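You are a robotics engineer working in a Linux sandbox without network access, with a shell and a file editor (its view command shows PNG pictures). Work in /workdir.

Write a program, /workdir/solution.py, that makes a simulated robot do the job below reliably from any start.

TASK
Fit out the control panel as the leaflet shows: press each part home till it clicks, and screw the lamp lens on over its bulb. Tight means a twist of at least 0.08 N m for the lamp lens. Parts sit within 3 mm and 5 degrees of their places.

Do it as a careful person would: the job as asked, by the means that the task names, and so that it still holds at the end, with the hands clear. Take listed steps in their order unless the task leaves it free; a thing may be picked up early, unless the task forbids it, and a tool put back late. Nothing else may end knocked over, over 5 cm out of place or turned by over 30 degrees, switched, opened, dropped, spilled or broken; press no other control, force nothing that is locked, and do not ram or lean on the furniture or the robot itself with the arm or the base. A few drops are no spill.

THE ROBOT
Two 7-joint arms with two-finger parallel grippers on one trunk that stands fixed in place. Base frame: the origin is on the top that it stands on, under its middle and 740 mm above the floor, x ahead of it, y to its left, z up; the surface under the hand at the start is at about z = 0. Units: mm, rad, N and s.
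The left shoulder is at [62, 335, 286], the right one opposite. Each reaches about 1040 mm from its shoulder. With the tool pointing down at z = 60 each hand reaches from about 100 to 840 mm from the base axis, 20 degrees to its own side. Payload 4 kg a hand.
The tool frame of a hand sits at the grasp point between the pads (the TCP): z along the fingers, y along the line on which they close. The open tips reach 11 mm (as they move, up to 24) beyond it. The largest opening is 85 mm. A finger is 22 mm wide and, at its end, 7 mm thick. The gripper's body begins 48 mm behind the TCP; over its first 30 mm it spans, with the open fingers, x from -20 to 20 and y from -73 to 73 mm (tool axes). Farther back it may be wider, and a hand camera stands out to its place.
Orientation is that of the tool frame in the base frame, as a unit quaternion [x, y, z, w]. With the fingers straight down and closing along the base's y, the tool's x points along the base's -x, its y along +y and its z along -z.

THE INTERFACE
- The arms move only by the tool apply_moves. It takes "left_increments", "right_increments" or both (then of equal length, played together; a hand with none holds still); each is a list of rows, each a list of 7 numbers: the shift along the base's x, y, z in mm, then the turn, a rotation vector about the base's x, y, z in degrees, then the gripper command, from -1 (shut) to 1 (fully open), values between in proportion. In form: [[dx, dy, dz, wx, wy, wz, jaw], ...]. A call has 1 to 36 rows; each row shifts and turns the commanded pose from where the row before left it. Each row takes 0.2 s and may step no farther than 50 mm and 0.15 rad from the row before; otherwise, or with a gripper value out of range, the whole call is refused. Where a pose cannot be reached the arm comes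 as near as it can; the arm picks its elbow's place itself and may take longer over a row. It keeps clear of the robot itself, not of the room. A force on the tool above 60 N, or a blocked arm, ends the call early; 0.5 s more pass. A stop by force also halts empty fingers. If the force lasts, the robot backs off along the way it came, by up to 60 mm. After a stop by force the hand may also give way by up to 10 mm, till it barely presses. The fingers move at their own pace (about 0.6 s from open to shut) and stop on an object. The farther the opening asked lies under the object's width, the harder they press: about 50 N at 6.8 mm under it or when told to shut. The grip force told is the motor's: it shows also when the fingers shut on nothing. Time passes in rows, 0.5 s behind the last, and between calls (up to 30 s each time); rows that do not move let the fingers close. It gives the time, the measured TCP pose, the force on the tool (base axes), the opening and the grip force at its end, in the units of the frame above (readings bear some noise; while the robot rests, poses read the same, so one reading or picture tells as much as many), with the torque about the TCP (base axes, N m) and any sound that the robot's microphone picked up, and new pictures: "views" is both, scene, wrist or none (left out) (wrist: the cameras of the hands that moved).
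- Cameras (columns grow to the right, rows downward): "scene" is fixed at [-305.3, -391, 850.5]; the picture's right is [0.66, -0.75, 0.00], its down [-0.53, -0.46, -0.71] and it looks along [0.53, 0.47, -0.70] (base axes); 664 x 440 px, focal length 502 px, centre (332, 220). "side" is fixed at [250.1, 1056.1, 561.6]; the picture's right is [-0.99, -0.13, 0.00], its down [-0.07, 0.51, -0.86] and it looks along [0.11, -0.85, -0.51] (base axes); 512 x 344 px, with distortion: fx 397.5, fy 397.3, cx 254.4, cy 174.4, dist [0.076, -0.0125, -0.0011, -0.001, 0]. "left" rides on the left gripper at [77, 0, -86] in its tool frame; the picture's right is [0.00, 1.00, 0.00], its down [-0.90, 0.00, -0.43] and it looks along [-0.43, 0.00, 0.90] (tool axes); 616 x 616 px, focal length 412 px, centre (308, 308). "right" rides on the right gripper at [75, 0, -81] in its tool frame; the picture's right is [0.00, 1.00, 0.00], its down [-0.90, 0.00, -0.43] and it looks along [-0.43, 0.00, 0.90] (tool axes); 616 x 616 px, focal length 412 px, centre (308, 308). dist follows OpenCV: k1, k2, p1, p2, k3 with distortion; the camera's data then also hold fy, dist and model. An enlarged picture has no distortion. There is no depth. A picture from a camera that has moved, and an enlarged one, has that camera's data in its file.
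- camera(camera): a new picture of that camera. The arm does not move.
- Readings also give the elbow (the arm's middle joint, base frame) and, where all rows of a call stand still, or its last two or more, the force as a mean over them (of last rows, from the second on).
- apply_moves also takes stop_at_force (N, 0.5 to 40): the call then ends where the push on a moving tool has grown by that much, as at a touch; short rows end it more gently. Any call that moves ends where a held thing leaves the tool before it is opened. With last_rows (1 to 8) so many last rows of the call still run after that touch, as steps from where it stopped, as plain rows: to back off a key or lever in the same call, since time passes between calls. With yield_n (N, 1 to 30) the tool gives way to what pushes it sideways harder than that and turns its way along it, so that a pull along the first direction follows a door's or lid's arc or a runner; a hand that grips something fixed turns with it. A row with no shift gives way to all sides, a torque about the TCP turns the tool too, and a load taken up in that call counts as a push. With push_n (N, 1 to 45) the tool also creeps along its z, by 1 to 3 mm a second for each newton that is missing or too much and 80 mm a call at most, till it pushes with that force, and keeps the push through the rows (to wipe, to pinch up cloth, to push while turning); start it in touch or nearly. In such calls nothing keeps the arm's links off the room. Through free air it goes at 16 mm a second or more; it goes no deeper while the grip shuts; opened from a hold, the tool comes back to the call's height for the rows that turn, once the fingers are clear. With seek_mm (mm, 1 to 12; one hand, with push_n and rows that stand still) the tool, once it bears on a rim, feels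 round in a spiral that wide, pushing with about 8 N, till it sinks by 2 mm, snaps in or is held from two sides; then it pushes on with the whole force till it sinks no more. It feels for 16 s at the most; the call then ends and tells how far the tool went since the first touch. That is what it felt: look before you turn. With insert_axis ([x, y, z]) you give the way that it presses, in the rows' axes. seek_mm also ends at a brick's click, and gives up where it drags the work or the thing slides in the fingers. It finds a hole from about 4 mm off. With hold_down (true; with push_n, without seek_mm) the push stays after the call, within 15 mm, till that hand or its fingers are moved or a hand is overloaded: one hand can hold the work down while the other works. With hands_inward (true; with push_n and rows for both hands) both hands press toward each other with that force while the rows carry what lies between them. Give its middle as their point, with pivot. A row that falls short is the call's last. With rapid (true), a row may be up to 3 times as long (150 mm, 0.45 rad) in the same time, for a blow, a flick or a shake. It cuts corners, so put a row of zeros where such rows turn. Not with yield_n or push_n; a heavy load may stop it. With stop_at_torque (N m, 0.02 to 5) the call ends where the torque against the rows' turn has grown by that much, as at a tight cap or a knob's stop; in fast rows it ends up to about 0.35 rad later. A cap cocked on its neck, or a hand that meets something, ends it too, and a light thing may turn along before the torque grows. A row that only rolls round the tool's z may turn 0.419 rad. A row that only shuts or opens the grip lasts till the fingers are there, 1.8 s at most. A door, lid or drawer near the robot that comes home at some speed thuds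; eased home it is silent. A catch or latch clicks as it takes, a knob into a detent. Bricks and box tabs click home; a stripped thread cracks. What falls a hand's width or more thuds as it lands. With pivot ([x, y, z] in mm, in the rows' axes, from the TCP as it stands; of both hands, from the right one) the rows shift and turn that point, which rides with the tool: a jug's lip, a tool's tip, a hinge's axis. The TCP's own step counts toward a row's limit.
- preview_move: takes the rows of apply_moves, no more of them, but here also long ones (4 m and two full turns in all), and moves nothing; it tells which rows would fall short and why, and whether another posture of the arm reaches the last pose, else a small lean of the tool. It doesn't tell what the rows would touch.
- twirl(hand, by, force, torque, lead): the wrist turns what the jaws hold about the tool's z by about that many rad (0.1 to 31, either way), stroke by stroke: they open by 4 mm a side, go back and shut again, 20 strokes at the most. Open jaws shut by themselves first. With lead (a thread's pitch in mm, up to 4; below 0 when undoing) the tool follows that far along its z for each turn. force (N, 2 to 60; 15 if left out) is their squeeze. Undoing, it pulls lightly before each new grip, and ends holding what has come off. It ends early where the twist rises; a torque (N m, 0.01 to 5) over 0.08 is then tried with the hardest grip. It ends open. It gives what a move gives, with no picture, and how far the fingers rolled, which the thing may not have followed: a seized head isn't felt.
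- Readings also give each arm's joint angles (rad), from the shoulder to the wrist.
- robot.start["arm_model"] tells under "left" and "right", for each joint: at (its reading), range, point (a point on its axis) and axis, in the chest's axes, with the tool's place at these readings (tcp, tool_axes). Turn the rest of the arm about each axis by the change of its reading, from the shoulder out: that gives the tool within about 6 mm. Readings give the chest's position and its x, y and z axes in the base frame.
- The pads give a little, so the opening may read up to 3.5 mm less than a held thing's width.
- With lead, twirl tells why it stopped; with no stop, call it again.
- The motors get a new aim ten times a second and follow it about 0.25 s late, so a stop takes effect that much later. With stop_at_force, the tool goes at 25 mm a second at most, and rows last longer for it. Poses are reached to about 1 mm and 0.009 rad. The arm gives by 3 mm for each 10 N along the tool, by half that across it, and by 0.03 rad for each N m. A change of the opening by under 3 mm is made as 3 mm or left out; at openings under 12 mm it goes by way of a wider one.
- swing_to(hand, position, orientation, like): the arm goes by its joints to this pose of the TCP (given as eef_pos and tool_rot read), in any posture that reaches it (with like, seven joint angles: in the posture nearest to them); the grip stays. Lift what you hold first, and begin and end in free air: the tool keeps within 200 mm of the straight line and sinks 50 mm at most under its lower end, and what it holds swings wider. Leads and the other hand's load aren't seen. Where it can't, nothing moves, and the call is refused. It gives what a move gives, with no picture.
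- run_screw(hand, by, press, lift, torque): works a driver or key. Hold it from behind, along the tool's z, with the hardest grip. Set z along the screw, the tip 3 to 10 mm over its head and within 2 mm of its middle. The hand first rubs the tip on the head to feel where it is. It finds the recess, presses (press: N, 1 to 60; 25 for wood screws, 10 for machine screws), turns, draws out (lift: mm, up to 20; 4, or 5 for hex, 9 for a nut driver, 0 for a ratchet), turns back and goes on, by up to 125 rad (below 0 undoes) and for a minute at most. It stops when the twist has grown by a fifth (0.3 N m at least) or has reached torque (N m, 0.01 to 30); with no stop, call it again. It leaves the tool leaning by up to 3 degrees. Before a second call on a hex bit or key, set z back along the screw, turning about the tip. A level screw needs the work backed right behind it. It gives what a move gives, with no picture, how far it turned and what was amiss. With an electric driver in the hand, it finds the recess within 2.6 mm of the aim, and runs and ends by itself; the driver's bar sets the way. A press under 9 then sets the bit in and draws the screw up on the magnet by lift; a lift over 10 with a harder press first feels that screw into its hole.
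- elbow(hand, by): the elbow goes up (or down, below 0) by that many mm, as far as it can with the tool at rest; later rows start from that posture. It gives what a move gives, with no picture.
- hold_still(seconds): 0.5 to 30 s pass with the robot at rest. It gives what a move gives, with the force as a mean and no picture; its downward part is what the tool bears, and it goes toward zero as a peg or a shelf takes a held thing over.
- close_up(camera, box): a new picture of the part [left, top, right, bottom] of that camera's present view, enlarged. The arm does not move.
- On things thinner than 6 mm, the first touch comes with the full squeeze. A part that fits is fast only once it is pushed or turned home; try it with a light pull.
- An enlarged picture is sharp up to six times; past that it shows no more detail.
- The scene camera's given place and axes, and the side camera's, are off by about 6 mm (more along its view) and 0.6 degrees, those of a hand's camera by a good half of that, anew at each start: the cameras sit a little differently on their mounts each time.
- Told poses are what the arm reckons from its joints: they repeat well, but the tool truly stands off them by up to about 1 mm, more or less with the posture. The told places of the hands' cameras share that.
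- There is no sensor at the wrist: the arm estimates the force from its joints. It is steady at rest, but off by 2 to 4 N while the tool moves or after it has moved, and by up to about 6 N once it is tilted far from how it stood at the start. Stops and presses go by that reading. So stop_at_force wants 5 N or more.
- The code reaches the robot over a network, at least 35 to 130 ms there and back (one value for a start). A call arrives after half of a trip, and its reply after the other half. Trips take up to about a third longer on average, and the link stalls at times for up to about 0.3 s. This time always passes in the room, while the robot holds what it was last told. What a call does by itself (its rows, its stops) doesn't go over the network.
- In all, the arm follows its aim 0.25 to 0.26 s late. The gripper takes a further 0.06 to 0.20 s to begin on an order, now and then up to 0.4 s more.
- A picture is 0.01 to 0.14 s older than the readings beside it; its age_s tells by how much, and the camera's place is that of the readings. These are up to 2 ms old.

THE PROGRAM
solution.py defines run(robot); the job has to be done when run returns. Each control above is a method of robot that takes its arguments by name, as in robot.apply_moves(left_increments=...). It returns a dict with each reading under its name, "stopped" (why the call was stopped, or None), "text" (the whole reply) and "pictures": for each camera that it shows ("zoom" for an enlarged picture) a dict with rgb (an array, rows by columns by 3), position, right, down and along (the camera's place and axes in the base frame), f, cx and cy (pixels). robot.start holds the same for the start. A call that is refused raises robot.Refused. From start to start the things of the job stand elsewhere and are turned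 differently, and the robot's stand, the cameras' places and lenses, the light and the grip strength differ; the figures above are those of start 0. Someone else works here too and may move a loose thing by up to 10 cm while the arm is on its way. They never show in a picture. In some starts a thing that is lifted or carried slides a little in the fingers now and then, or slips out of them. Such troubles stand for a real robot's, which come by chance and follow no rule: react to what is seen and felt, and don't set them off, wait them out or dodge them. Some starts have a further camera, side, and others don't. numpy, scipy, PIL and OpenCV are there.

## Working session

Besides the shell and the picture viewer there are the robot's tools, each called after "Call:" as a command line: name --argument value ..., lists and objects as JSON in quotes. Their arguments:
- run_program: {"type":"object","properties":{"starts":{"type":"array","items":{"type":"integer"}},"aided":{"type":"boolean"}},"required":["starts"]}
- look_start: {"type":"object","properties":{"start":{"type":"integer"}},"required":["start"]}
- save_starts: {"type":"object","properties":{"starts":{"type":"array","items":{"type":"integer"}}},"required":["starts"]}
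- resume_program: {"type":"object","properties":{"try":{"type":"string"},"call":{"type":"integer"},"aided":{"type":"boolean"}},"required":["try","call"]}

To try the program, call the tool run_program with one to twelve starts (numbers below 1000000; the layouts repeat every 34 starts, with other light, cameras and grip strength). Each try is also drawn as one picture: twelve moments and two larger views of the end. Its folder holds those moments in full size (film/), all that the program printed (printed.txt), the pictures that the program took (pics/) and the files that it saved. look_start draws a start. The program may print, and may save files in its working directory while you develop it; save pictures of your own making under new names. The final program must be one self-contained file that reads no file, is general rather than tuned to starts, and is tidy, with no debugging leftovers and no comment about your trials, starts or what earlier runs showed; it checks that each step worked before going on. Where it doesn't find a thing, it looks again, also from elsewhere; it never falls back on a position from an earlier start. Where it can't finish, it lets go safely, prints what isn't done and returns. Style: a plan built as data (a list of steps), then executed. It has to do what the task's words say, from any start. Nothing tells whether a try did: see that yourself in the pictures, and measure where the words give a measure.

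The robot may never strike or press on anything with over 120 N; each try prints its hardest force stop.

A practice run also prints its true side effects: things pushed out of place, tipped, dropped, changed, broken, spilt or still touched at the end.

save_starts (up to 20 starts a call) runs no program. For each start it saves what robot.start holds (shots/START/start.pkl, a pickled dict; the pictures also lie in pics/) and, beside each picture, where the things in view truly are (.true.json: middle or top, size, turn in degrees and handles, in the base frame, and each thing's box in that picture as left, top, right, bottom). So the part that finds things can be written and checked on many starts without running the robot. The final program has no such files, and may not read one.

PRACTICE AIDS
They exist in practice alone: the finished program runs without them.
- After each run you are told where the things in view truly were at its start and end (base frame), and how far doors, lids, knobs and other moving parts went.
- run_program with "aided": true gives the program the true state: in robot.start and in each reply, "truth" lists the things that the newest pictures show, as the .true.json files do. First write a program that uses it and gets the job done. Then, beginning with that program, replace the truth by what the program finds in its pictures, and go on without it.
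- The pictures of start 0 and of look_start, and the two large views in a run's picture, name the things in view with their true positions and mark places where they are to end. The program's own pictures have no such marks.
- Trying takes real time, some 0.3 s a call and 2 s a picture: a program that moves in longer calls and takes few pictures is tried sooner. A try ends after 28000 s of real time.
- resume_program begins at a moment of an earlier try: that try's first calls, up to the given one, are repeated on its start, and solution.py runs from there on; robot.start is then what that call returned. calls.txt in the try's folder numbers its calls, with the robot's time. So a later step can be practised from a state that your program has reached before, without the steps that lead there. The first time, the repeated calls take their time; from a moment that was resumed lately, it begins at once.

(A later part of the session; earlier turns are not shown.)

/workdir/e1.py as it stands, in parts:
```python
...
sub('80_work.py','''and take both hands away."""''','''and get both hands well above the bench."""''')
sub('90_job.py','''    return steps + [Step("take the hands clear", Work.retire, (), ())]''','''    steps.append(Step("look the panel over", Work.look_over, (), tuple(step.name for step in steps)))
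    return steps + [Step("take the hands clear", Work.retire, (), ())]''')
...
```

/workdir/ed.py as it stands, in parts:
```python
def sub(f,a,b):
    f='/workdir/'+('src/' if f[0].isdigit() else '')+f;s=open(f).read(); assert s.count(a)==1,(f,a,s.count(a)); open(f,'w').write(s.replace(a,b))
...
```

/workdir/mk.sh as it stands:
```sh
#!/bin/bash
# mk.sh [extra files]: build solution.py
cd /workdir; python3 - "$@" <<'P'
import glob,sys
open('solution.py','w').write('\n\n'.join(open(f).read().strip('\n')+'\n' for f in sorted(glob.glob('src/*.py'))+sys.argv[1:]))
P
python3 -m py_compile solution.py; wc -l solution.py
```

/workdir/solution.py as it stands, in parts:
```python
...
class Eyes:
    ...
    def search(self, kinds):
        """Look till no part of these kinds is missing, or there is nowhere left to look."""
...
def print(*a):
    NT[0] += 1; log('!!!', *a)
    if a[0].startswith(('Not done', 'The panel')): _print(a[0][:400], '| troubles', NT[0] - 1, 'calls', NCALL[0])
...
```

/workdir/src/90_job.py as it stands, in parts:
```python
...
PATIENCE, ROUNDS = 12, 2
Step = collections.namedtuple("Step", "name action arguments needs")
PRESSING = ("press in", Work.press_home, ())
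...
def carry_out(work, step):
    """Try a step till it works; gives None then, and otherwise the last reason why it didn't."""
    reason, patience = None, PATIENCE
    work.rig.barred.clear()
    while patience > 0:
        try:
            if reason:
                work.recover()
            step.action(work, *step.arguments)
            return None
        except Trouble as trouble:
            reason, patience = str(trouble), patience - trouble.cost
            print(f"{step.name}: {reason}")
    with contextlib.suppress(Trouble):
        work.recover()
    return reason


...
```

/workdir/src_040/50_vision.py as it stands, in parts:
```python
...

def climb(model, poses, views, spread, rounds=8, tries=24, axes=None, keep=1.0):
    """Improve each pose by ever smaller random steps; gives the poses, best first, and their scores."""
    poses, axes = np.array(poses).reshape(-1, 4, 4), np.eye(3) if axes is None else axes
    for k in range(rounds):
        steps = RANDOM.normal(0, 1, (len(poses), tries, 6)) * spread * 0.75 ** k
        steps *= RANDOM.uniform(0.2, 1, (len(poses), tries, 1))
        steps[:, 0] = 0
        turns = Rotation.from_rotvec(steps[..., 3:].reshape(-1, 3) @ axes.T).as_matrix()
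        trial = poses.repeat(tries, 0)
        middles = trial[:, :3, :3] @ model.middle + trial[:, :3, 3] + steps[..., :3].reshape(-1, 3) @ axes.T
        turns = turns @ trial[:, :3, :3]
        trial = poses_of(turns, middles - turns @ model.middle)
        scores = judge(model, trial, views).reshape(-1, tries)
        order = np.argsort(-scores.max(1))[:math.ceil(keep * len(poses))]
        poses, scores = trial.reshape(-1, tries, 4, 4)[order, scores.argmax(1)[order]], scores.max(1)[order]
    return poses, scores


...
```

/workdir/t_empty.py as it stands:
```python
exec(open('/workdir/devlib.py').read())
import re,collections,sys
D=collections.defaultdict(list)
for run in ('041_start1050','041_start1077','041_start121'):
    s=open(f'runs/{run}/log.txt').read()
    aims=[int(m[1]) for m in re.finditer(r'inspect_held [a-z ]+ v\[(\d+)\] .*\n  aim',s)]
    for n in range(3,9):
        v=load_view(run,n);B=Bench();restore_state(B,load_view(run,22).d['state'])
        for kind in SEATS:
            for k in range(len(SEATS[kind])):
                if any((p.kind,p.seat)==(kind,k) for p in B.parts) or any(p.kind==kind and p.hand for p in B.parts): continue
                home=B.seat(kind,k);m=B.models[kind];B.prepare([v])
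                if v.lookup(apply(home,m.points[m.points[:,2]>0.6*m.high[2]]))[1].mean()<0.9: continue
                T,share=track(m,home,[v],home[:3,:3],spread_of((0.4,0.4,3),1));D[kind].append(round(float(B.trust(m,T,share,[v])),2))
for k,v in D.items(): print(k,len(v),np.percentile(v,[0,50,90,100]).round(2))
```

```bash
cd /workdir && ./mk.sh && cp -r src src_041 && (python3 -m pyflakes solution.py 2>&1 | head); grep -n -i -E 'truth|pickle|open\(|debug|todo|trial|earlier run|start [0-9]|import os|print\(' solution.py; awk 'length>130' solution.py | wc -l; grep -n '#' solution.py | cut -c1-170; python3 - <<'E'
import ast,re
s=open('/workdir/solution.py').read();t=ast.parse(s)
names=[n.name for n in ast.walk(t) if isinstance(n,(ast.FunctionDef,ast.ClassDef))]
names+=[x.id for n in t.body if isinstance(n,ast.Assign) for tg in n.targets for x in ast.walk(tg) if isinstance(x,ast.Name)]
print('unused',[n for n in set(names) if len(re.findall(r'\b'+n+r'\b',s))<2 and n!='__init__'])
E
md5sum solution.py
```

```text
2609 solution.py
python3.13: No module named pyflakes
905:        trial = poses.repeat(tries, 0)
906:        middles = trial[:, :3, :3] @ model.middle + trial[:, :3, 3] + steps[..., :3].reshape(-1, 3) @ axes.T
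907:        turns = turns @ trial[:, :3, :3]
908:        trial = poses_of(turns, middles - turns @ model.middle)
909:        scores = judge(model, trial, views).reshape(-1, tries)
911:        poses, scores = trial.reshape(-1, tries, 4, 4)[order, scores.argmax(1)[order]], scores.max(1)[order]
2591:            print(f"{step.name}: {reason}")
2607:            print("The panel is fitted out.")
2609:    print("Not done: " + "; ".join(f"{name} ({reason})" for name, reason in undone.items()))
0
22:# ---- Poses -----------------------------------------------------------------------------------------------------------
119:# ---- Clearances ------------------------------------------------------------------------------------------------------
220:# ---- Kinematics ------------------------------------------------------------------------------------------------------
306:# ---- Colours ---------------------------------------------------------------------------------------------------------
308:# Per material, lit from above: log(red / green), log(green / blue), the spread of both, how far gloss
309:# may scale them, and the range of log brightness beside the bench's wood.
330:# Per slope of a face (down, sideways, slanted, up, any, any in a hand): how much darker it is, and how much
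331:# the wood tints it.
364:# ---- Models of the things --------------------------------------------------------------------------------------------
575:# ---- Grips -----------------------------------------------------------------------------------------------------------
577:# Where pads may bear on a part: the closing axis, the width, half the face's breadth, the face's span along
578:# the part's axis, and the span that the pads must keep to.
592:# By how many degrees a part may be turned about its axis and still be the same.
712:# ---- Matching models to pictures -------------------------------------------------------------------------------------
1072:# ---- The bench -------------------------------------------------------------------------------------------------------
1079:# Beside the panel's origin: the wall, and what may stand on the neighbours' benches.
1391:# ---- Moving the robot ------------------------------------------------------------------------------------------------
1765:# ---- Choosing grips and places ---------------------------------------------------------------------------------------
1767:# How far above its seat a part is when it first can touch the panel's fittings.
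2012:# ---- Looking ---------------------------------------------------------------------------------------------------------
2160:# ---- Handling the parts ----------------------------------------------------------------------------------------------
2162:# The pushes on a part, what a last shove adds to them, and by how many mm the arm gives for each N of side load.
2164:# How far a part may have slid between the pads, in mm and degrees: held firmly first, then ever more loosely.
2559:# ---- The plan --------------------------------------------------------------------------------------------------------
unused []
49e439eef30ed90faa5588c09a7cba05  solution.py
```

```bash
cd /workdir && sed -n 896,916p solution.py && cat > e2.py <<'E'
from ed import *
import re
f='/workdir/src/50_vision.py';s=open(f).read();assert not re.search(r'\bmoved\b',s[s.index('def climb'):s.index('def climb')+1500]);open(f,'w').write(re.sub(r'\btrial\b','moved',s))
sub('90_job.py','''Step = collections''','''# What ends an attempt at a step: a trouble, or a computation that a useless picture has left without data.
MISHAPS = (Trouble, ArithmeticError, LookupError, ValueError)
Step = collections''')
sub('90_job.py','''        except Trouble as trouble:
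            reason, patience = str(trouble), patience - trouble.cost
''','''        except MISHAPS as mishap:
            reason, patience = str(mishap), patience - getattr(mishap, "cost", 2)
''')
sub('90_job.py','contextlib.suppress(Trouble)','contextlib.suppress(*MISHAPS)')
E
PYTHONPATH=. python3 e2.py && ./mk.sh && rm -rf src_041 && cp -r src src_041 && timeout 500 python3 dry.py 25 runs/021_start25/ck/77.pkl && timeout 300 python3 t_empty.py | head -2; md5sum solution.py
```

```text
def climb(model, poses, views, spread, rounds=8, tries=24, axes=None, keep=1.0):
    """Improve each pose by ever smaller random steps; gives the poses, best first, and their scores."""
    poses, axes = np.array(poses).reshape(-1, 4, 4), np.eye(3) if axes is None else axes
    for k in range(rounds):
        steps = RANDOM.normal(0, 1, (len(poses), tries, 6)) * spread * 0.75 ** k
        steps *= RANDOM.uniform(0.2, 1, (len(poses), tries, 1))
        steps[:, 0] = 0
        turns = Rotation.from_rotvec(steps[..., 3:].reshape(-1, 3) @ axes.T).as_matrix()
        trial = poses.repeat(tries, 0)
        middles = trial[:, :3, :3] @ model.middle + trial[:, :3, 3] + steps[..., :3].reshape(-1, 3) @ axes.T
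        turns = turns @ trial[:, :3, :3]
        trial = poses_of(turns, middles - turns @ model.middle)
        scores = judge(model, trial, views).reshape(-1, tries)
        order = np.argsort(-scores.max(1))[:math.ceil(keep * len(poses))]
        poses, scores = trial.reshape(-1, tries, 4, 4)[order, scores.argmax(1)[order]], scores.max(1)[order]
    return poses, scores


def outline(model, T, view):
    """Points on the model's visible edges, and the edges' normals in the sharp picture."""
2611 solution.py
The panel is fitted out. | troubles 0 calls 420
25 sim 716 calls 420 cpu 55
link plug 16 [-0.41 -0.06  0.    0.08]
fuse 35 [-0.36 -0.19 -0.05 -0.02]
868350cadf594b85e7f1b4c2b6114609  solution.py
```

Call:
run_program --starts '[5001,5002,5003,5004,5005,5006,5007,5008]'

```text
start 5001: the program ran to its end; ended at 1197 s after 625 calls; force stops 0; side effects: none; picture: runs/042_start5001/film.png
truly, at the start (base frame, mm): porcelain fuse middle [491.0, 289.0, 12.0], turned 172.0 degrees; porcelain fuse middle [163.0, 12.0, 12.0], turned -121.0 degrees; porcelain fuse middle [421.0, 228.0, 12.0], turned -35.0 degrees; link plug middle [160.0, 327.0, 7.0], turned 115.0 degrees; link plug middle [236.0, 422.0, 7.0], turned -65.0 degrees; blue relay middle [234.0, -388.0, 11.0], turned 79.0 degrees; blue relay middle [451.0, -398.0, 11.0], turned -116.0 degrees; blue relay middle [351.0, -200.0, 11.0], turned -150.0 degrees; brake timer middle [121.0, -96.0, 22.0], turned 39.0 degrees; pilot bulb middle [241.0, -451.0, 7.0], turned 103.0 degrees; lamp lens middle [111.0, 257.0, 15.0], turned -79.0 degrees; green button head middle [230.0, -320.0, 8.0], turned -27.0 degrees; black button head middle [102.0, -193.0, 8.0], turned -31.0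 degrees; red button head middle [221.0, -226.0, 12.0], turned 107.0 degrees; leaflet middle [578.0, -112.0, 133.0], turned -96.0 degrees; relay holder middle [330.0, -330.0, 9.0], turned -90.0 degrees
truly, at the end (base frame, mm): porcelain fuse middle [388.0, 53.0, 35.0], turned -90.0 degrees; porcelain fuse middle [388.0, 105.0, 35.0], turned -90.0 degrees; porcelain fuse middle [388.0, 1.0, 35.0], turned -90.0 degrees; link plug middle [388.0, -68.0, 30.0], turned 90.0 degrees; link plug middle [388.0, -138.0, 30.0], turned 90.0 degrees; blue relay middle [310.0, 105.0, 40.0], turned -90.0 degrees; blue relay middle [310.0, -7.0, 40.0], turned -90.0 degrees; blue relay middle [310.0, 49.0, 40.0], turned -90.0 degrees; brake timer middle [310.0, -104.0, 47.0], turned -90.0 degrees; pilot bulb middle [244.0, 102.0, 42.0], turned -103.0 degrees; lamp lens middle [244.0, 102.0, 46.0], turned 123.0 degrees; green button head middle [244.0, 22.0, 38.0], turned 2.0 degrees; black button head middle [244.0, -58.0, 38.0], turned -1.0 degrees; red button head middle [244.0, -138.0, 42.0], turned 77.0 degrees; leaflet middle [578.0, -112.0, 133.0], turned -96.0 degrees; relay holder middle [330.0, -330.0, 9.0], turned -90.0 degrees
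press in link plug 2 of 2: the left hand closed to 0 mm, not on the link plug as planned
The panel is fitted out.

start 5002: the program ran to its end; ended at 1144 s after 608 calls; force stops 0; side effects: none; picture: runs/042_start5002/film.png
truly, at the start (base frame, mm): porcelain fuse middle [71.0, 195.0, 12.0], turned -42.0 degrees; porcelain fuse middle [437.0, 134.0, 12.0], turned 57.0 degrees; porcelain fuse middle [492.0, 251.0, 12.0], turned 45.0 degrees; link plug middle [178.0, 137.0, 7.0], turned -116.0 degrees; link plug middle [132.0, 92.0, 7.0], turned 14.0 degrees; blue relay middle [359.0, -505.0, 11.0], turned -92.0 degrees; blue relay middle [426.0, -378.0, 11.0], turned -49.0 degrees; blue relay middle [302.0, -264.0, 11.0], turned 66.0 degrees; brake timer middle [463.0, -463.0, 22.0], turned 91.0 degrees; pilot bulb middle [424.0, -301.0, 7.0], turned -125.0 degrees; lamp lens middle [219.0, 374.0, 15.0], turned -138.0 degrees; green button head middle [99.0, -82.0, 8.0], turned 75.0 degrees; black button head middle [213.0, -322.0, 8.0], turned -73.0 degrees; red button head middle [154.0, -459.0, 12.0], turned -5.0 degrees; leaflet middle [587.0, -145.0, 133.0], turned -95.0 degrees; relay holder middle [330.0, -380.0, 9.0], turned -90.0 degrees
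truly, at the end (base frame, mm): porcelain fuse middle [388.0, -49.0, 35.0], turned 90.0 degrees; porcelain fuse middle [388.0, 55.0, 35.0], turned 90.0 degrees; porcelain fuse middle [388.0, 3.0, 35.0], turned 90.0 degrees; link plug middle [388.0, -118.0, 30.0], turned -90.0 degrees; link plug middle [388.0, -188.0, 31.0], turned 90.0 degrees; blue relay middle [310.0, -57.0, 40.0], turned -90.0 degrees; blue relay middle [310.0, -1.0, 40.0], turned -90.0 degrees; blue relay middle [310.0, 55.0, 40.0], turned -90.0 degrees; brake timer middle [310.0, -154.0, 47.0], turned -90.0 degrees; pilot bulb middle [244.0, 52.0, 42.0], turned -143.0 degrees; lamp lens middle [244.0, 52.0, 46.0], turned 94.0 degrees; green button head middle [244.0, -28.0, 38.0], turned 104.0 degrees; black button head middle [244.0, -108.0, 38.0], turned -74.0 degrees; red button head middle [244.0, -188.0, 42.0], turned -35.0 degrees; leaflet middle [587.0, -145.0, 133.0], turned -95.0 degrees; relay holder middle [330.0, -380.0, 9.0], turned -90.0 degrees
The panel is fitted out.

start 5003: the program ran to its end; ended at 1225 s after 628 calls; force stops 0; side effects: none; picture: runs/042_start5003/film.png
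truly, at the start (base frame, mm): porcelain fuse middle [350.0, 208.0, 12.0], turned -114.0 degrees; porcelain fuse middle [343.0, -31.0, 12.0], turned -110.0 degrees; porcelain fuse middle [67.0, -81.0, 12.0], turned -148.0 degrees; link plug middle [160.0, -134.0, 7.0], turned 28.0 degrees; link plug middle [471.0, 61.0, 7.0], turned -32.0 degrees; blue relay middle [207.0, -401.0, 17.0], turned -95.0 degrees; blue relay middle [303.0, -250.0, 19.0], turned 153.0 degrees; blue relay middle [169.0, -464.0, 11.0], turned -97.0 degrees; brake timer middle [293.0, -681.0, 22.0], turned 3.0 degrees; pilot bulb middle [500.0, -592.0, 7.0], turned -119.0 degrees; lamp lens middle [275.0, -35.0, 15.0], turned -154.0 degrees; green button head middle [148.0, -359.0, 8.0], turned 103.0 degrees; black button head middle [105.0, -619.0, 8.0], turned 22.0 degrees; red button head middle [47.0, -509.0, 12.0], turned 10.0 degrees; leaflet middle [598.0, -255.0, 133.0], turned -93.0 degrees; relay holder middle [330.0, -530.0, 9.0], turned -90.0 degrees
truly, at the end (base frame, mm): porcelain fuse middle [388.0, -199.0, 35.0], turned -90.0 degrees; porcelain fuse middle [388.0, -95.0, 35.0], turned -90.0 degrees; porcelain fuse middle [388.0, -147.0, 35.0], turned 90.0 degrees; link plug middle [388.0, -268.0, 30.0], turned -90.0 degrees; link plug middle [388.0, -338.0, 30.0], turned -90.0 degrees; blue relay middle [310.0, -151.0, 40.0], turned -90.0 degrees; blue relay middle [310.0, -207.0, 40.0], turned 90.0 degrees; blue relay middle [310.0, -95.0, 40.0], turned 90.0 degrees; brake timer middle [310.0, -304.0, 47.0], turned -90.0 degrees; pilot bulb middle [244.0, -98.0, 42.0], turned 149.0 degrees; lamp lens middle [244.0, -98.0, 46.0], turned -150.0 degrees; green button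 head middle [244.0, -178.0, 38.0], turned 104.0 degrees; black button head middle [244.0, -258.0, 38.0], turned 83.0 degrees; red button head middle [244.0, -338.0, 42.0], turned 100.0 degrees; leaflet middle [598.0, -255.0, 133.0], turned -93.0 degrees; leaflet middle [579.0, 720.0, 133.0], turned -90.0 degrees
The panel is fitted out.

start 5004: the program ran to its end; ended at 1324 s after 687 calls; force stops 0; side effects: none; picture: runs/042_start5004/film.png
truly, at the start (base frame, mm): porcelain fuse middle [418.0, 299.0, 12.0], turned 111.0 degrees; porcelain fuse middle [220.0, 390.0, 12.0], turned -40.0 degrees; porcelain fuse middle [235.0, 128.0, 12.0], turned -130.0 degrees; link plug middle [445.0, 189.0, 7.0], turned 39.0 degrees; link plug middle [129.0, 26.0, 7.0], turned 46.0 degrees; blue relay middle [319.0, -249.0, 11.0], turned -178.0 degrees; blue relay middle [362.0, -117.0, 25.0], turned 0.0 degrees; blue relay middle [104.0, -465.0, 11.0], turned 52.0 degrees; brake timer middle [398.0, -530.0, 22.0], turned 46.0 degrees; pilot bulb middle [173.0, -270.0, 7.0], turned -28.0 degrees; lamp lens middle [56.0, 102.0, 15.0], turned 97.0 degrees; green button head middle [100.0, -536.0, 8.0], turned 143.0 degrees; black button head middle [92.0, -51.0, 8.0], turned -74.0 degrees; red button head middle [69.0, -185.0, 12.0], turned -64.0 degrees; leaflet middle [534.0, -99.0, 133.0], turned -81.0 degrees; fuse holder middle [235.0, 240.0, 9.0], turned -90.0 degrees
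truly, at the end (base frame, mm): porcelain fuse middle [338.0, 55.0, 35.0], turned 90.0 degrees; porcelain fuse middle [338.0, -49.0, 35.0], turned 90.0 degrees; porcelain fuse middle [338.0, 3.0, 35.0], turned 90.0 degrees; link plug middle [338.0, -118.0, 30.0], turned 90.0 degrees; link plug middle [338.0, -188.0, 30.0], turned 90.0 degrees; blue relay middle [260.0, 55.0, 40.0], turned -90.0 degrees; blue relay middle [260.0, -1.0, 40.0], turned 90.0 degrees; blue relay middle [260.0, -57.0, 40.0], turned -90.0 degrees; brake timer middle [260.0, -154.0, 47.0], turned -90.0 degrees; lamp lens middle [194.0, 52.0, 46.0], turned -85.0 degrees; green button head middle [194.0, -28.0, 38.0], turned -156.0 degrees; black button head middle [194.0, -108.0, 38.0], turned -74.0 degrees; red button head middle [194.0, -188.0, 42.0], turned -4.0 degrees; leaflet middle [534.0, -99.0, 133.0], turned -81.0 degrees; relay holder middle [280.0, -380.0, 9.0], turned -90.0 degrees; fuse holder middle [235.0, 240.0, 9.0], turned -90.0 degrees
The panel is fitted out.

start 5005: the program ran to its end; ended at 1256 s after 657 calls; force stops 0; side effects: none; picture: runs/042_start5005/film.png
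truly, at the start (base frame, mm): porcelain fuse middle [327.0, 326.0, 12.0], turned 147.0 degrees; porcelain fuse middle [243.0, 85.0, 12.0], turned -99.0 degrees; porcelain fuse middle [157.0, 208.0, 12.0], turned 169.0 degrees; link plug middle [385.0, 98.0, 7.0], turned 144.0 degrees; link plug middle [121.0, 63.0, 7.0], turned -73.0 degrees; blue relay middle [148.0, -160.0, 11.0], turned -162.0 degrees; blue relay middle [290.0, -301.0, 11.0], turned 172.0 degrees; blue relay middle [146.0, -360.0, 11.0], turned -127.0 degrees; brake timer middle [38.0, -517.0, 22.0], turned -62.0 degrees; pilot bulb middle [362.0, -216.0, 11.0], turned 41.0 degrees; lamp lens middle [458.0, 127.0, 15.0], turned 36.0 degrees; green button head middle [165.0, -431.0, 8.0], turned -59.0 degrees; black button head middle [285.0, -600.0, 8.0], turned 48.0 degrees; red button head middle [131.0, -261.0, 12.0], turned -146.0 degrees; leaflet middle [609.0, -140.0, 133.0], turned -88.0 degrees; relay holder middle [330.0, -430.0, 9.0], turned -90.0 degrees
truly, at the end (base frame, mm): porcelain fuse middle [388.0, 5.0, 35.0], turned -90.0 degrees; porcelain fuse middle [388.0, -99.0, 35.0], turned 90.0 degrees; porcelain fuse middle [388.0, -47.0, 35.0], turned 90.0 degrees; link plug middle [388.0, -168.0, 30.0], turned 90.0 degrees; link plug middle [388.0, -238.0, 30.0], turned 90.0 degrees; blue relay middle [310.0, -107.0, 40.0], turned 90.0 degrees; blue relay middle [310.0, -51.0, 40.0], turned 90.0 degrees; blue relay middle [310.0, 5.0, 40.0], turned -90.0 degrees; brake timer middle [310.0, -204.0, 47.0], turned -90.0 degrees; lamp lens middle [244.0, 2.0, 46.0], turned 64.0 degrees; green button head middle [244.0, -78.0, 38.0], turned -89.0 degrees; black button head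 middle [244.0, -158.0, 38.0], turned -133.0 degrees; red button head middle [244.0, -238.0, 42.0], turned -116.0 degrees; leaflet middle [609.0, -140.0, 133.0], turned -88.0 degrees; relay holder middle [330.0, -430.0, 9.0], turned -90.0 degrees; fuse holder middle [285.0, 190.0, 9.0], turned -90.0 degrees
press in relay 2 of 3: the relay has left the left hand
The panel is fitted out.

start 5006: the program ran to its end; ended at 1389 s after 714 calls; force stops 0; side effects: none; picture: runs/042_start5006/film.png
truly, at the start (base frame, mm): porcelain fuse middle [393.0, 370.0, 17.0], turned 120.0 degrees; porcelain fuse middle [125.0, 453.0, 12.0], turned 18.0 degrees; porcelain fuse middle [232.0, 474.0, 12.0], turned -2.0 degrees; link plug middle [180.0, 378.0, 7.0], turned 151.0 degrees; link plug middle [262.0, 376.0, 7.0], turned 119.0 degrees; blue relay middle [488.0, 127.0, 11.0], turned -17.0 degrees; blue relay middle [224.0, -65.0, 11.0], turned -63.0 degrees; blue relay middle [466.0, -74.0, 11.0], turned 139.0 degrees; brake timer middle [63.0, -151.0, 22.0], turned -154.0 degrees; pilot bulb middle [175.0, 1.0, 7.0], turned -171.0 degrees; lamp lens middle [293.0, 634.0, 15.0], turned -83.0 degrees; green button head middle [114.0, -249.0, 8.0], turned -54.0 degrees; black button head middle [132.0, -69.0, 8.0], turned 174.0 degrees; red button head middle [549.0, -163.0, 12.0], turned 31.0 degrees; fuse holder middle [324.0, 493.0, 9.0], turned -89.0 degrees; leaflet middle [614.0, 128.0, 133.0], turned -89.0 degrees
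truly, at the end (base frame, mm): porcelain fuse middle [388.0, 253.0, 35.0], turned 90.0 degrees; porcelain fuse middle [388.0, 201.0, 35.0], turned 90.0 degrees; porcelain fuse middle [388.0, 305.0, 35.0], turned 90.0 degrees; link plug middle [388.0, 62.0, 30.0], turned 90.0 degrees; link plug middle [388.0, 132.0, 30.0], turned 90.0 degrees; blue relay middle [310.0, 305.0, 40.0], turned -90.0 degrees; blue relay middle [310.0, 249.0, 41.0], turned -90.0 degrees; blue relay middle [310.0, 193.0, 40.0], turned -90.0 degrees; brake timer middle [310.0, 96.0, 47.0], turned -90.0 degrees; lamp lens middle [244.0, 302.0, 46.0], turned 94.0 degrees; green button head middle [244.0, 222.0, 38.0], turned -113.0 degrees; black button head middle [244.0, 142.0, 38.0], turned -155.0 degrees; red button head middle [244.0, 62.0, 42.0], turned 121.0 degrees; leaflet middle [614.0, 128.0, 133.0], turned -89.0 degrees; leaflet middle [569.0, -750.0, 133.0], turned -90.0 degrees; cork gasket middle [315.0, -840.0, 16.0], turned -90.0 degrees
press in link plug 1 of 2: the left hand closed to 0 mm, not on the link plug as planned
The panel is fitted out.

start 5007: the program ran to its end; ended at 1336 s after 715 calls; force stops 0; side effects: none; picture: runs/042_start5007/film.png
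truly, at the start (base frame, mm): porcelain fuse middle [148.0, 269.0, 12.0], turned -130.0 degrees; porcelain fuse middle [331.0, 279.0, 12.0], turned -92.0 degrees; porcelain fuse middle [457.0, 199.0, 14.0], turned -22.0 degrees; link plug middle [160.0, 155.0, 7.0], turned 166.0 degrees; link plug middle [429.0, 445.0, 7.0], turned 75.0 degrees; blue relay middle [150.0, 7.0, 11.0], turned -96.0 degrees; blue relay middle [129.0, -66.0, 11.0], turned 81.0 degrees; blue relay middle [181.0, -59.0, 11.0], turned 76.0 degrees; brake timer middle [154.0, -295.0, 22.0], turned -104.0 degrees; pilot bulb middle [106.0, -168.0, 7.0], turned 74.0 degrees; lamp lens middle [52.0, 429.0, 15.0], turned 96.0 degrees; green button head middle [215.0, -177.0, 8.0], turned 85.0 degrees; black button head middle [440.0, -184.0, 8.0], turned -142.0 degrees; red button head middle [571.0, -256.0, 12.0], turned -65.0 degrees; leaflet middle [604.0, 141.0, 133.0], turned -87.0 degrees; relay holder middle [330.0, -230.0, 9.0], turned -90.0 degrees
truly, at the end (base frame, mm): porcelain fuse middle [388.0, 101.0, 35.0], turned 90.0 degrees; porcelain fuse middle [388.0, 205.0, 35.0], turned 90.0 degrees; porcelain fuse middle [389.0, 153.0, 35.0], turned 90.0 degrees; link plug middle [388.0, 32.0, 30.0], turned 90.0 degrees; link plug middle [388.0, -38.0, 31.0], turned 90.0 degrees; blue relay middle [310.0, 93.0, 40.0], turned -90.0 degrees; blue relay middle [310.0, 149.0, 40.0], turned -90.0 degrees; blue relay middle [310.0, 205.0, 40.0], turned -90.0 degrees; brake timer middle [310.0, -4.0, 47.0], turned -90.0 degrees; lamp lens middle [244.0, 202.0, 46.0], turned 80.0 degrees; green button head middle [244.0, 122.0, 38.0], turned 116.0 degrees; black button head middle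 [244.0, 42.0, 38.0], turned -81.0 degrees; red button head middle [244.0, -38.0, 42.0], turned 25.0 degrees; leaflet middle [604.0, 141.0, 133.0], turned -87.0 degrees; fuse holder middle [285.0, 390.0, 9.0], turned -90.0 degrees; relay holder middle [330.0, -230.0, 9.0], turned -90.0 degrees
press in fuse 2 of 3: the left hand closed to 0 mm, not on the fuse as planned
The panel is fitted out.

start 5008: the program ran to its end; ended at 1402 s after 706 calls; force stops 0; side effects: none; picture: runs/042_start5008/film.png
truly, at the start (base frame, mm): porcelain fuse middle [310.0, 280.0, 12.0], turned -102.0 degrees; porcelain fuse middle [302.0, 536.0, 12.0], turned 170.0 degrees; porcelain fuse middle [390.0, 476.0, 12.0], turned -5.0 degrees; link plug middle [444.0, 248.0, 7.0], turned 155.0 degrees; link plug middle [457.0, 324.0, 7.0], turned 91.0 degrees; blue relay middle [406.0, -233.0, 32.0], turned 7.0 degrees; blue relay middle [461.0, -325.0, 11.0], turned 80.0 degrees; blue relay middle [252.0, -368.0, 11.0], turned -118.0 degrees; brake timer middle [53.0, -148.0, 22.0], turned -10.0 degrees; pilot bulb middle [265.0, -143.0, 7.0], turned 89.0 degrees; lamp lens middle [172.0, 293.0, 15.0], turned 17.0 degrees; green button head middle [118.0, 129.0, 8.0], turned 82.0 degrees; black button head middle [344.0, -122.0, 8.0], turned -78.0 degrees; red button head middle [178.0, -235.0, 12.0], turned 126.0 degrees; relay holder middle [379.0, -267.0, 9.0], turned -90.0 degrees; leaflet middle [573.0, -38.0, 133.0], turned -91.0 degrees
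truly, at the end (base frame, mm): porcelain fuse middle [388.0, 153.0, 35.0], turned 90.0 degrees; porcelain fuse middle [388.0, 101.0, 35.0], turned 90.0 degrees; porcelain fuse middle [388.0, 205.0, 35.0], turned 90.0 degrees; link plug middle [388.0, 32.0, 30.0], turned 90.0 degrees; link plug middle [388.0, -38.0, 31.0], turned 90.0 degrees; blue relay middle [310.0, 92.0, 41.0], turned 90.0 degrees; blue relay middle [310.0, 149.0, 40.0], turned 90.0 degrees; blue relay middle [310.0, 205.0, 40.0], turned -90.0 degrees; brake timer middle [310.0, -4.0, 47.0], turned -90.0 degrees; pilot bulb middle [244.0, 202.0, 42.0], turned 150.0 degrees; lamp lens middle [244.0, 202.0, 46.0], turned -134.0 degrees; green button head middle [244.0, 122.0, 38.0], turned 54.0 degrees; black button head middle [244.0, 42.0, 38.0], turned -45.0 degrees; red button head middle [244.0, -38.0, 42.0], turned 156.0 degrees; leaflet middle [573.0, -38.0, 133.0], turned -91.0 degrees; fuse holder middle [285.0, 390.0, 9.0], turned -90.0 degrees
press in link plug 1 of 2: the left hand closed to 0 mm, not on the link plug as planned
press in fuse 1 of 3: the fuse has left the left hand
press in relay 3 of 3: the relay has shifted in the fingers
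press in the black button: the black button has left the right hand
The panel is fitted out.
```

```bash
cd /workdir; head -3 runs/042_start5008/calls.txt | cut -c1-300; grep -i -E 'twirl' runs/042_start5008/calls.txt | cut -c1-400; grep -i -c -E 'snap|click' runs/042_start50*/calls.txt; ls runs/042_start5008 | head
```

```text
1 10.3 s apply_moves
2 13.8 s apply_moves
3 14.9 s hold_still
580 1180.0 s twirl
581 1222.2 s twirl
runs/042_start5001/calls.txt:0
runs/042_start5002/calls.txt:0
runs/042_start5003/calls.txt:0
runs/042_start5004/calls.txt:0
runs/042_start5005/calls.txt:0
runs/042_start5006/calls.txt:0
runs/042_start5007/calls.txt:0
runs/042_start5008/calls.txt:0
calls.txt
film
film.png
pics
printed.txt
solution.py
```

Call:
run_program --starts '[5009,5010,5011,5012,5013,5014,5015,5016]'

```text
start 5009: the program ran to its end; ended at 1237 s after 644 calls; force stops 0; side effects: none; picture: runs/043_start5009/film.png
truly, at the start (base frame, mm): porcelain fuse middle [301.0, 342.0, 27.0], turned 99.0 degrees; porcelain fuse middle [251.0, 479.0, 12.0], turned 75.0 degrees; porcelain fuse middle [124.0, 81.0, 12.0], turned -107.0 degrees; link plug middle [341.0, 270.0, 7.0], turned -103.0 degrees; link plug middle [367.0, 364.0, 7.0], turned -62.0 degrees; blue relay middle [133.0, -52.0, 11.0], turned -100.0 degrees; blue relay middle [281.0, -108.0, 28.0], turned 0.0 degrees; blue relay middle [393.0, -293.0, 11.0], turned 33.0 degrees; brake timer middle [151.0, -213.0, 22.0], turned -14.0 degrees; pilot bulb middle [270.0, -458.0, 7.0], turned 162.0 degrees; lamp lens middle [49.0, 206.0, 15.0], turned -147.0 degrees; green button head middle [68.0, -247.0, 8.0], turned 15.0 degrees; black button head middle [399.0, -166.0, 8.0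], turned -51.0 degrees; red button head middle [40.0, -150.0, 12.0], turned 84.0 degrees; leaflet middle [543.0, -6.0, 133.0], turned -94.0 degrees; relay holder middle [280.0, -280.0, 9.0], turned -90.0 degrees
truly, at the end (base frame, mm): porcelain fuse middle [338.0, 103.0, 35.0], turned 90.0 degrees; porcelain fuse middle [338.0, 51.0, 35.0], turned -90.0 degrees; porcelain fuse middle [338.0, 155.0, 35.0], turned 90.0 degrees; link plug middle [338.0, -88.0, 30.0], turned 90.0 degrees; link plug middle [338.0, -18.0, 30.0], turned 90.0 degrees; blue relay middle [260.0, 155.0, 40.0], turned -90.0 degrees; blue relay middle [260.0, 43.0, 40.0], turned 90.0 degrees; blue relay middle [260.0, 99.0, 40.0], turned -90.0 degrees; brake timer middle [260.0, -54.0, 47.0], turned -90.0 degrees; pilot bulb middle [194.0, 152.0, 42.0], turned -146.0 degrees; lamp lens middle [194.0, 152.0, 46.0], turned 177.0 degrees; green button head middle [194.0, 72.0, 38.0], turned 165.0 degrees; black button head middle [194.0, -8.0, 38.0], turned 10.0 degrees; red button head middle [194.0, -88.0, 42.0], turned 84.0 degrees; leaflet middle [543.0, -6.0, 133.0], turned -94.0 degrees; fuse holder middle [236.0, 340.0, 9.0], turned -90.0 degrees
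The panel is fitted out.

start 5010: the program ran to its end; ended at 1422 s after 731 calls; force stops 0; side effects: none; picture: runs/043_start5010/film.png
truly, at the start (base frame, mm): porcelain fuse middle [373.0, 405.0, 12.0], turned 143.0 degrees; porcelain fuse middle [383.0, 173.0, 14.0], turned 103.0 degrees; porcelain fuse middle [162.0, 44.0, 12.0], turned -131.0 degrees; link plug middle [180.0, 219.0, 7.0], turned -96.0 degrees; link plug middle [484.0, 258.0, 7.0], turned -131.0 degrees; blue relay middle [320.0, -53.0, 19.0], turned -46.0 degrees; blue relay middle [388.0, -464.0, 11.0], turned 170.0 degrees; blue relay middle [287.0, -470.0, 11.0], turned -132.0 degrees; brake timer middle [434.0, -69.0, 37.0], turned -29.0 degrees; pilot bulb middle [49.0, -249.0, 7.0], turned 129.0 degrees; lamp lens middle [143.0, 294.0, 15.0], turned -60.0 degrees; green button head middle [119.0, -167.0, 8.0], turned 118.0 degrees; black button head middle [116.0, -231.0, 8.0], turned 75.0 degrees; red button head middle [362.0, -210.0, 12.0], turned 13.0 degrees; leaflet middle [621.0, -6.0, 133.0], turned -91.0 degrees; relay holder middle [330.0, -330.0, 9.0], turned -90.0 degrees
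truly, at the end (base frame, mm): porcelain fuse middle [389.0, 1.0, 35.0], turned 90.0 degrees; porcelain fuse middle [388.0, 53.0, 35.0], turned 90.0 degrees; porcelain fuse middle [388.0, 105.0, 35.0], turned -90.0 degrees; link plug middle [388.0, -138.0, 30.0], turned 90.0 degrees; link plug middle [388.0, -68.0, 30.0], turned 90.0 degrees; blue relay middle [310.0, -7.0, 40.0], turned -90.0 degrees; blue relay middle [310.0, 105.0, 40.0], turned -90.0 degrees; blue relay middle [309.0, 49.0, 41.0], turned -90.0 degrees; brake timer middle [310.0, -104.0, 47.0], turned -90.0 degrees; pilot bulb middle [244.0, 102.0, 42.0], turned -169.0 degrees; lamp lens middle [244.0, 102.0, 46.0], turned -136.0 degrees; green button head middle [244.0, 22.0, 38.0], turned 42.0 degrees; black button head middle [244.0, -58.0, 38.0], turned 75.0 degrees; red button head middle [244.0, -138.0, 42.0], turned 43.0 degrees; leaflet middle [621.0, -6.0, 133.0], turned -91.0 degrees; relay holder middle [330.0, -330.0, 9.0], turned -90.0 degrees
press in link plug 1 of 2: the timer has left the right hand
press in fuse 1 of 3: the left hand met something on its way to the fuse
press in fuse 3 of 3: the left hand met something on its way to the fuse
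press in the timer: the timer has shifted in the fingers
press in the bulb: the left hand finds no way to [   0. -191.   92.]
press in the green button: the green button has left the left hand
The panel is fitted out.

start 5011: the program ran to its end; ended at 1217 s after 642 calls; force stops 0; side effects: none; picture: runs/043_start5011/film.png
truly, at the start (base frame, mm): porcelain fuse middle [90.0, 134.0, 12.0], turned -129.0 degrees; porcelain fuse middle [205.0, 491.0, 12.0], turned 168.0 degrees; porcelain fuse middle [338.0, 497.0, 12.0], turned 72.0 degrees; link plug middle [425.0, 202.0, 19.0], turned 165.0 degrees; link plug middle [278.0, 208.0, 7.0], turned 163.0 degrees; blue relay middle [239.0, -175.0, 11.0], turned 6.0 degrees; blue relay middle [343.0, 1.0, 32.0], turned -90.0 degrees; blue relay middle [413.0, -228.0, 11.0], turned -111.0 degrees; brake timer middle [120.0, 3.0, 22.0], turned 147.0 degrees; pilot bulb middle [182.0, -152.0, 7.0], turned 34.0 degrees; lamp lens middle [168.0, 154.0, 15.0], turned 169.0 degrees; green button head middle [155.0, -63.0, 8.0], turned -178.0 degrees; black button head middle [268.0, -415.0, 8.0], turned 124.0 degrees; red button head middle [43.0, -90.0, 12.0], turned 149.0 degrees; leaflet middle [558.0, 9.0, 133.0], turned -90.0 degrees; relay holder middle [330.0, -280.0, 9.0], turned -90.0 degrees
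truly, at the end (base frame, mm): porcelain fuse middle [388.0, 103.0, 35.0], turned 90.0 degrees; porcelain fuse middle [388.0, 155.0, 35.0], turned 90.0 degrees; porcelain fuse middle [388.0, 51.0, 35.0], turned 90.0 degrees; link plug middle [388.0, -18.0, 30.0], turned 90.0 degrees; link plug middle [388.0, -88.0, 30.0], turned 90.0 degrees; blue relay middle [310.0, 155.0, 40.0], turned -90.0 degrees; blue relay middle [310.0, 43.0, 40.0], turned -90.0 degrees; blue relay middle [310.0, 99.0, 40.0], turned -90.0 degrees; brake timer middle [310.0, -54.0, 47.0], turned -90.0 degrees; pilot bulb middle [244.0, 152.0, 42.0], turned -119.0 degrees; lamp lens middle [244.0, 152.0, 46.0], turned -175.0 degrees; green button head middle [244.0, 72.0, 38.0], turned -149.0 degrees; black button head middle [244.0, -8.0, 38.0], turned -176.0 degrees; red button head middle [244.0, -88.0, 42.0], turned -124.0 degrees; leaflet middle [558.0, 9.0, 133.0], turned -90.0 degrees; relay holder middle [330.0, -280.0, 9.0], turned -90.0 degrees
press in the red button: the left hand closed to 0 mm, not on the red button as planned
The panel is fitted out.

start 5012: the program ran to its end; ended at 1236 s after 651 calls; force stops 0; side effects: none; picture: runs/043_start5012/film.png
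truly, at the start (base frame, mm): porcelain fuse middle [77.0, 113.0, 12.0], turned -112.0 degrees; porcelain fuse middle [361.0, 322.0, 12.0], turned 15.0 degrees; porcelain fuse middle [416.0, 188.0, 12.0], turned -18.0 degrees; link plug middle [243.0, 260.0, 7.0], turned 172.0 degrees; link plug middle [147.0, 184.0, 7.0], turned 150.0 degrees; blue relay middle [425.0, -478.0, 11.0], turned -121.0 degrees; blue relay middle [451.0, -419.0, 11.0], turned -86.0 degrees; blue relay middle [414.0, -201.0, 15.0], turned -77.0 degrees; brake timer middle [273.0, -589.0, 22.0], turned 123.0 degrees; pilot bulb middle [187.0, -366.0, 7.0], turned -176.0 degrees; lamp lens middle [430.0, 117.0, 15.0], turned 153.0 degrees; green button head middle [148.0, -158.0, 8.0], turned -83.0 degrees; black button head middle [420.0, -566.0, 8.0], turned 40.0 degrees; red button head middle [69.0, -418.0, 12.0], turned -46.0 degrees; leaflet middle [584.0, -85.0, 133.0], turned -93.0 degrees; relay holder middle [330.0, -430.0, 9.0], turned -90.0 degrees
truly, at the end (base frame, mm): porcelain fuse middle [388.0, -99.0, 35.0], turned 90.0 degrees; porcelain fuse middle [388.0, 5.0, 35.0], turned 90.0 degrees; porcelain fuse middle [388.0, -47.0, 35.0], turned -90.0 degrees; link plug middle [388.0, -168.0, 30.0], turned -90.0 degrees; link plug middle [388.0, -238.0, 31.0], turned 90.0 degrees; blue relay middle [310.0, 5.0, 40.0], turned 90.0 degrees; blue relay middle [310.0, -51.0, 40.0], turned 90.0 degrees; blue relay middle [310.0, -107.0, 40.0], turned 90.0 degrees; brake timer middle [310.0, -204.0, 47.0], turned -90.0 degrees; pilot bulb middle [244.0, 2.0, 42.0], turned -146.0 degrees; lamp lens middle [244.0, 2.0, 46.0], turned 91.0 degrees; green button head middle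 [244.0, -78.0, 38.0], turned -53.0 degrees; black button head middle [244.0, -158.0, 38.0], turned -49.0 degrees; red button head middle [244.0, -238.0, 42.0], turned 43.0 degrees; leaflet middle [584.0, -85.0, 133.0], turned -93.0 degrees; fuse holder middle [288.0, 160.0, 9.0], turned -95.0 degrees
The panel is fitted out.

start 5013: the program ran to its end; ended at 1259 s after 637 calls; force stops 0; side effects: none; picture: runs/043_start5013/film.png
truly, at the start (base frame, mm): porcelain fuse middle [180.0, 284.0, 12.0], turned -34.0 degrees; porcelain fuse middle [156.0, 206.0, 12.0], turned -78.0 degrees; porcelain fuse middle [309.0, 270.0, 12.0], turned 56.0 degrees; link plug middle [322.0, 523.0, 7.0], turned 82.0 degrees; link plug middle [167.0, 493.0, 7.0], turned 103.0 degrees; blue relay middle [175.0, 23.0, 11.0], turned 144.0 degrees; blue relay middle [158.0, -140.0, 11.0], turned 78.0 degrees; blue relay middle [207.0, -361.0, 11.0], turned 160.0 degrees; brake timer middle [545.0, -304.0, 22.0], turned -143.0 degrees; pilot bulb middle [431.0, -241.0, 7.0], turned 96.0 degrees; lamp lens middle [512.0, 232.0, 15.0], turned -98.0 degrees; green button head middle [222.0, -268.0, 8.0], turned 47.0 degrees; black button head middle [63.0, -251.0, 8.0], turned 158.0 degrees; red button head middle [212.0, -204.0, 12.0], turned -8.0 degrees; leaflet middle [599.0, -25.0, 133.0], turned -85.0 degrees; relay holder middle [330.0, -230.0, 9.0], turned -90.0 degrees
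truly, at the end (base frame, mm): porcelain fuse middle [388.0, 101.0, 35.0], turned 90.0 degrees; porcelain fuse middle [388.0, 153.0, 35.0], turned 90.0 degrees; porcelain fuse middle [388.0, 205.0, 35.0], turned -90.0 degrees; link plug middle [388.0, 32.0, 30.0], turned 90.0 degrees; link plug middle [388.0, -38.0, 30.0], turned 90.0 degrees; blue relay middle [310.0, 205.0, 40.0], turned -90.0 degrees; blue relay middle [310.0, 149.0, 40.0], turned 90.0 degrees; blue relay middle [310.0, 93.0, 40.0], turned -90.0 degrees; brake timer middle [310.0, -4.0, 47.0], turned -90.0 degrees; lamp lens middle [244.0, 202.0, 46.0], turned 99.0 degrees; green button head middle [244.0, 122.0, 38.0], turned 77.0 degrees; black button head middle [244.0, 42.0, 38.0], turned 128.0 degrees; red button head middle [244.0, -38.0, 42.0], turned -8.0 degrees; leaflet middle [599.0, -25.0, 133.0], turned -85.0 degrees; fuse holder middle [285.0, 390.0, 9.0], turned -90.0 degrees; relay holder middle [330.0, -230.0, 9.0], turned -90.0 degrees
The panel is fitted out.

start 5014: the program ran to its end; ended at 1133 s after 609 calls; force stops 0; side effects: none; picture: runs/043_start5014/film.png
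truly, at the start (base frame, mm): porcelain fuse middle [530.0, 360.0, 12.0], turned -89.0 degrees; porcelain fuse middle [-8.0, 198.0, 12.0], turned 127.0 degrees; porcelain fuse middle [266.0, 525.0, 12.0], turned -24.0 degrees; link plug middle [377.0, 516.0, 7.0], turned -79.0 degrees; link plug middle [215.0, 258.0, 15.0], turned 0.0 degrees; blue relay middle [307.0, -96.0, 19.0], turned -90.0 degrees; blue relay middle [145.0, -274.0, 11.0], turned 117.0 degrees; blue relay middle [388.0, -92.0, 26.0], turned 51.0 degrees; brake timer middle [491.0, -274.0, 22.0], turned -58.0 degrees; pilot bulb middle [229.0, -398.0, 7.0], turned 68.0 degrees; lamp lens middle [343.0, 271.0, 15.0], turned 165.0 degrees; green button head middle [504.0, -188.0, 8.0], turned 105.0 degrees; black button head middle [229.0, -188.0, 8.0], turned -45.0 degrees; red button head middle [153.0, -2.0, 12.0], turned 120.0 degrees; leaflet middle [561.0, 76.0, 133.0], turned -91.0 degrees; fuse holder middle [285.0, 390.0, 9.0], turned -90.0 degrees
truly, at the end (base frame, mm): porcelain fuse middle [388.0, 205.0, 35.0], turned 90.0 degrees; porcelain fuse middle [388.0, 101.0, 35.0], turned -90.0 degrees; porcelain fuse middle [389.0, 153.0, 35.0], turned 90.0 degrees; link plug middle [388.0, 32.0, 30.0], turned 90.0 degrees; link plug middle [388.0, -38.0, 30.0], turned 90.0 degrees; blue relay middle [310.0, 149.0, 40.0], turned -90.0 degrees; blue relay middle [310.0, 205.0, 40.0], turned 90.0 degrees; blue relay middle [310.0, 93.0, 40.0], turned 90.0 degrees; brake timer middle [310.0, -4.0, 47.0], turned -90.0 degrees; lamp lens middle [244.0, 202.0, 46.0], turned 61.0 degrees; green button head middle [244.0, 122.0, 38.0], turned 166.0 degrees; black button head middle [244.0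, 42.0, 38.0], turned -15.0 degrees; red button head middle [244.0, -38.0, 42.0], turned 121.0 degrees; leaflet middle [561.0, 76.0, 133.0], turned -91.0 degrees; relay holder middle [366.0, -201.0, 9.0], turned -92.0 degrees; fuse holder middle [285.0, 390.0, 9.0], turned -90.0 degrees
The panel is fitted out.

start 5015: the program ran to its end; ended at 1127 s after 601 calls; force stops 0; side effects: none; picture: runs/043_start5015/film.png
truly, at the start (base frame, mm): porcelain fuse middle [309.0, 172.0, 12.0], turned 145.0 degrees; porcelain fuse middle [132.0, 59.0, 12.0], turned -167.0 degrees; porcelain fuse middle [419.0, 369.0, 12.0], turned 22.0 degrees; link plug middle [182.0, 434.0, 7.0], turned 2.0 degrees; link plug middle [455.0, 62.0, 7.0], turned -103.0 degrees; blue relay middle [217.0, -282.0, 11.0], turned 33.0 degrees; blue relay middle [158.0, -108.0, 11.0], turned 116.0 degrees; blue relay middle [150.0, -391.0, 11.0], turned -35.0 degrees; brake timer middle [467.0, -453.0, 22.0], turned 100.0 degrees; pilot bulb middle [309.0, -214.0, 7.0], turned -13.0 degrees; lamp lens middle [383.0, 241.0, 15.0], turned -72.0 degrees; green button head middle [82.0, -100.0, 8.0], turned 6.0 degrees; black button head middle [437.0, -336.0, 8.0], turned 96.0 degrees; red button head middle [43.0, -177.0, 12.0], turned 120.0 degrees; leaflet middle [593.0, -95.0, 133.0], turned -93.0 degrees; relay holder middle [330.0, -330.0, 9.0], turned -90.0 degrees
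truly, at the end (base frame, mm): porcelain fuse middle [388.0, 53.0, 35.0], turned 90.0 degrees; porcelain fuse middle [388.0, 105.0, 35.0], turned 90.0 degrees; porcelain fuse middle [388.0, 1.0, 35.0], turned 90.0 degrees; link plug middle [388.0, -138.0, 31.0], turned 90.0 degrees; link plug middle [388.0, -68.0, 31.0], turned 90.0 degrees; blue relay middle [310.0, -7.0, 40.0], turned -90.0 degrees; blue relay middle [310.0, 105.0, 40.0], turned 90.0 degrees; blue relay middle [310.0, 49.0, 40.0], turned -90.0 degrees; brake timer middle [310.0, -104.0, 47.0], turned -90.0 degrees; pilot bulb middle [244.0, 102.0, 42.0], turned -90.0 degrees; lamp lens middle [244.0, 102.0, 46.0], turned 141.0 degrees; green button head middle [244.0, 22.0, 38.0], turned 38.0 degrees; black button head middle [244.0, -58.0, 38.0], turned 67.0 degrees; red button head middle [244.0, -138.0, 42.0], turned -180.0 degrees; leaflet middle [593.0, -95.0, 133.0], turned -93.0 degrees; relay holder middle [330.0, -330.0, 9.0], turned -90.0 degrees
The panel is fitted out.

start 5016: the program ran to its end; ended at 1304 s after 680 calls; force stops 0; side effects: none; picture: runs/043_start5016/film.png
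truly, at the start (base frame, mm): porcelain fuse middle [187.0, 706.0, 12.0], turned -61.0 degrees; porcelain fuse middle [200.0, 423.0, 14.0], turned 14.0 degrees; porcelain fuse middle [320.0, 705.0, 12.0], turned -133.0 degrees; link plug middle [333.0, 571.0, 7.0], turned -95.0 degrees; link plug middle [393.0, 451.0, 7.0], turned -43.0 degrees; blue relay middle [98.0, -23.0, 11.0], turned 52.0 degrees; blue relay middle [363.0, -48.0, 11.0], turned -99.0 degrees; blue relay middle [114.0, 55.0, 11.0], turned 119.0 degrees; brake timer middle [-9.0, -175.0, 22.0], turned 68.0 degrees; pilot bulb middle [316.0, 4.0, 7.0], turned -92.0 degrees; lamp lens middle [-41.0, 384.0, 15.0], turned 107.0 degrees; green button head middle [297.0, -228.0, 8.0], turned -68.0 degrees; black button head middle [139.0, -146.0, 8.0], turned 16.0 degrees; red button head middle [260.0, 43.0, 12.0], turned 0.0 degrees; relay holder middle [264.0, -79.0, 9.0], turned -95.0 degrees; leaflet middle [555.0, 277.0, 133.0], turned -95.0 degrees
truly, at the end (base frame, mm): porcelain fuse middle [338.0, 355.0, 35.0], turned 90.0 degrees; porcelain fuse middle [338.0, 303.0, 35.0], turned -90.0 degrees; porcelain fuse middle [338.0, 251.0, 35.0], turned -90.0 degrees; link plug middle [338.0, 182.0, 30.0], turned -90.0 degrees; link plug middle [338.0, 112.0, 30.0], turned 90.0 degrees; blue relay middle [260.0, 299.0, 40.0], turned -90.0 degrees; blue relay middle [260.0, 243.0, 40.0], turned -90.0 degrees; blue relay middle [260.0, 355.0, 40.0], turned 90.0 degrees; brake timer middle [260.0, 146.0, 47.0], turned -90.0 degrees; pilot bulb middle [194.0, 352.0, 42.0], turned -138.0 degrees; lamp lens middle [194.0, 352.0, 46.0], turned -133.0 degrees; green button head middle [194.0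, 272.0, 38.0], turned -69.0 degrees; black button head middle [194.0, 192.0, 38.0], turned -74.0 degrees; red button head middle [194.0, 112.0, 42.0], turned 1.0 degrees; leaflet middle [519.0, -700.0, 133.0], turned -90.0 degrees; leaflet middle [555.0, 277.0, 133.0], turned -95.0 degrees
The panel is fitted out.
```

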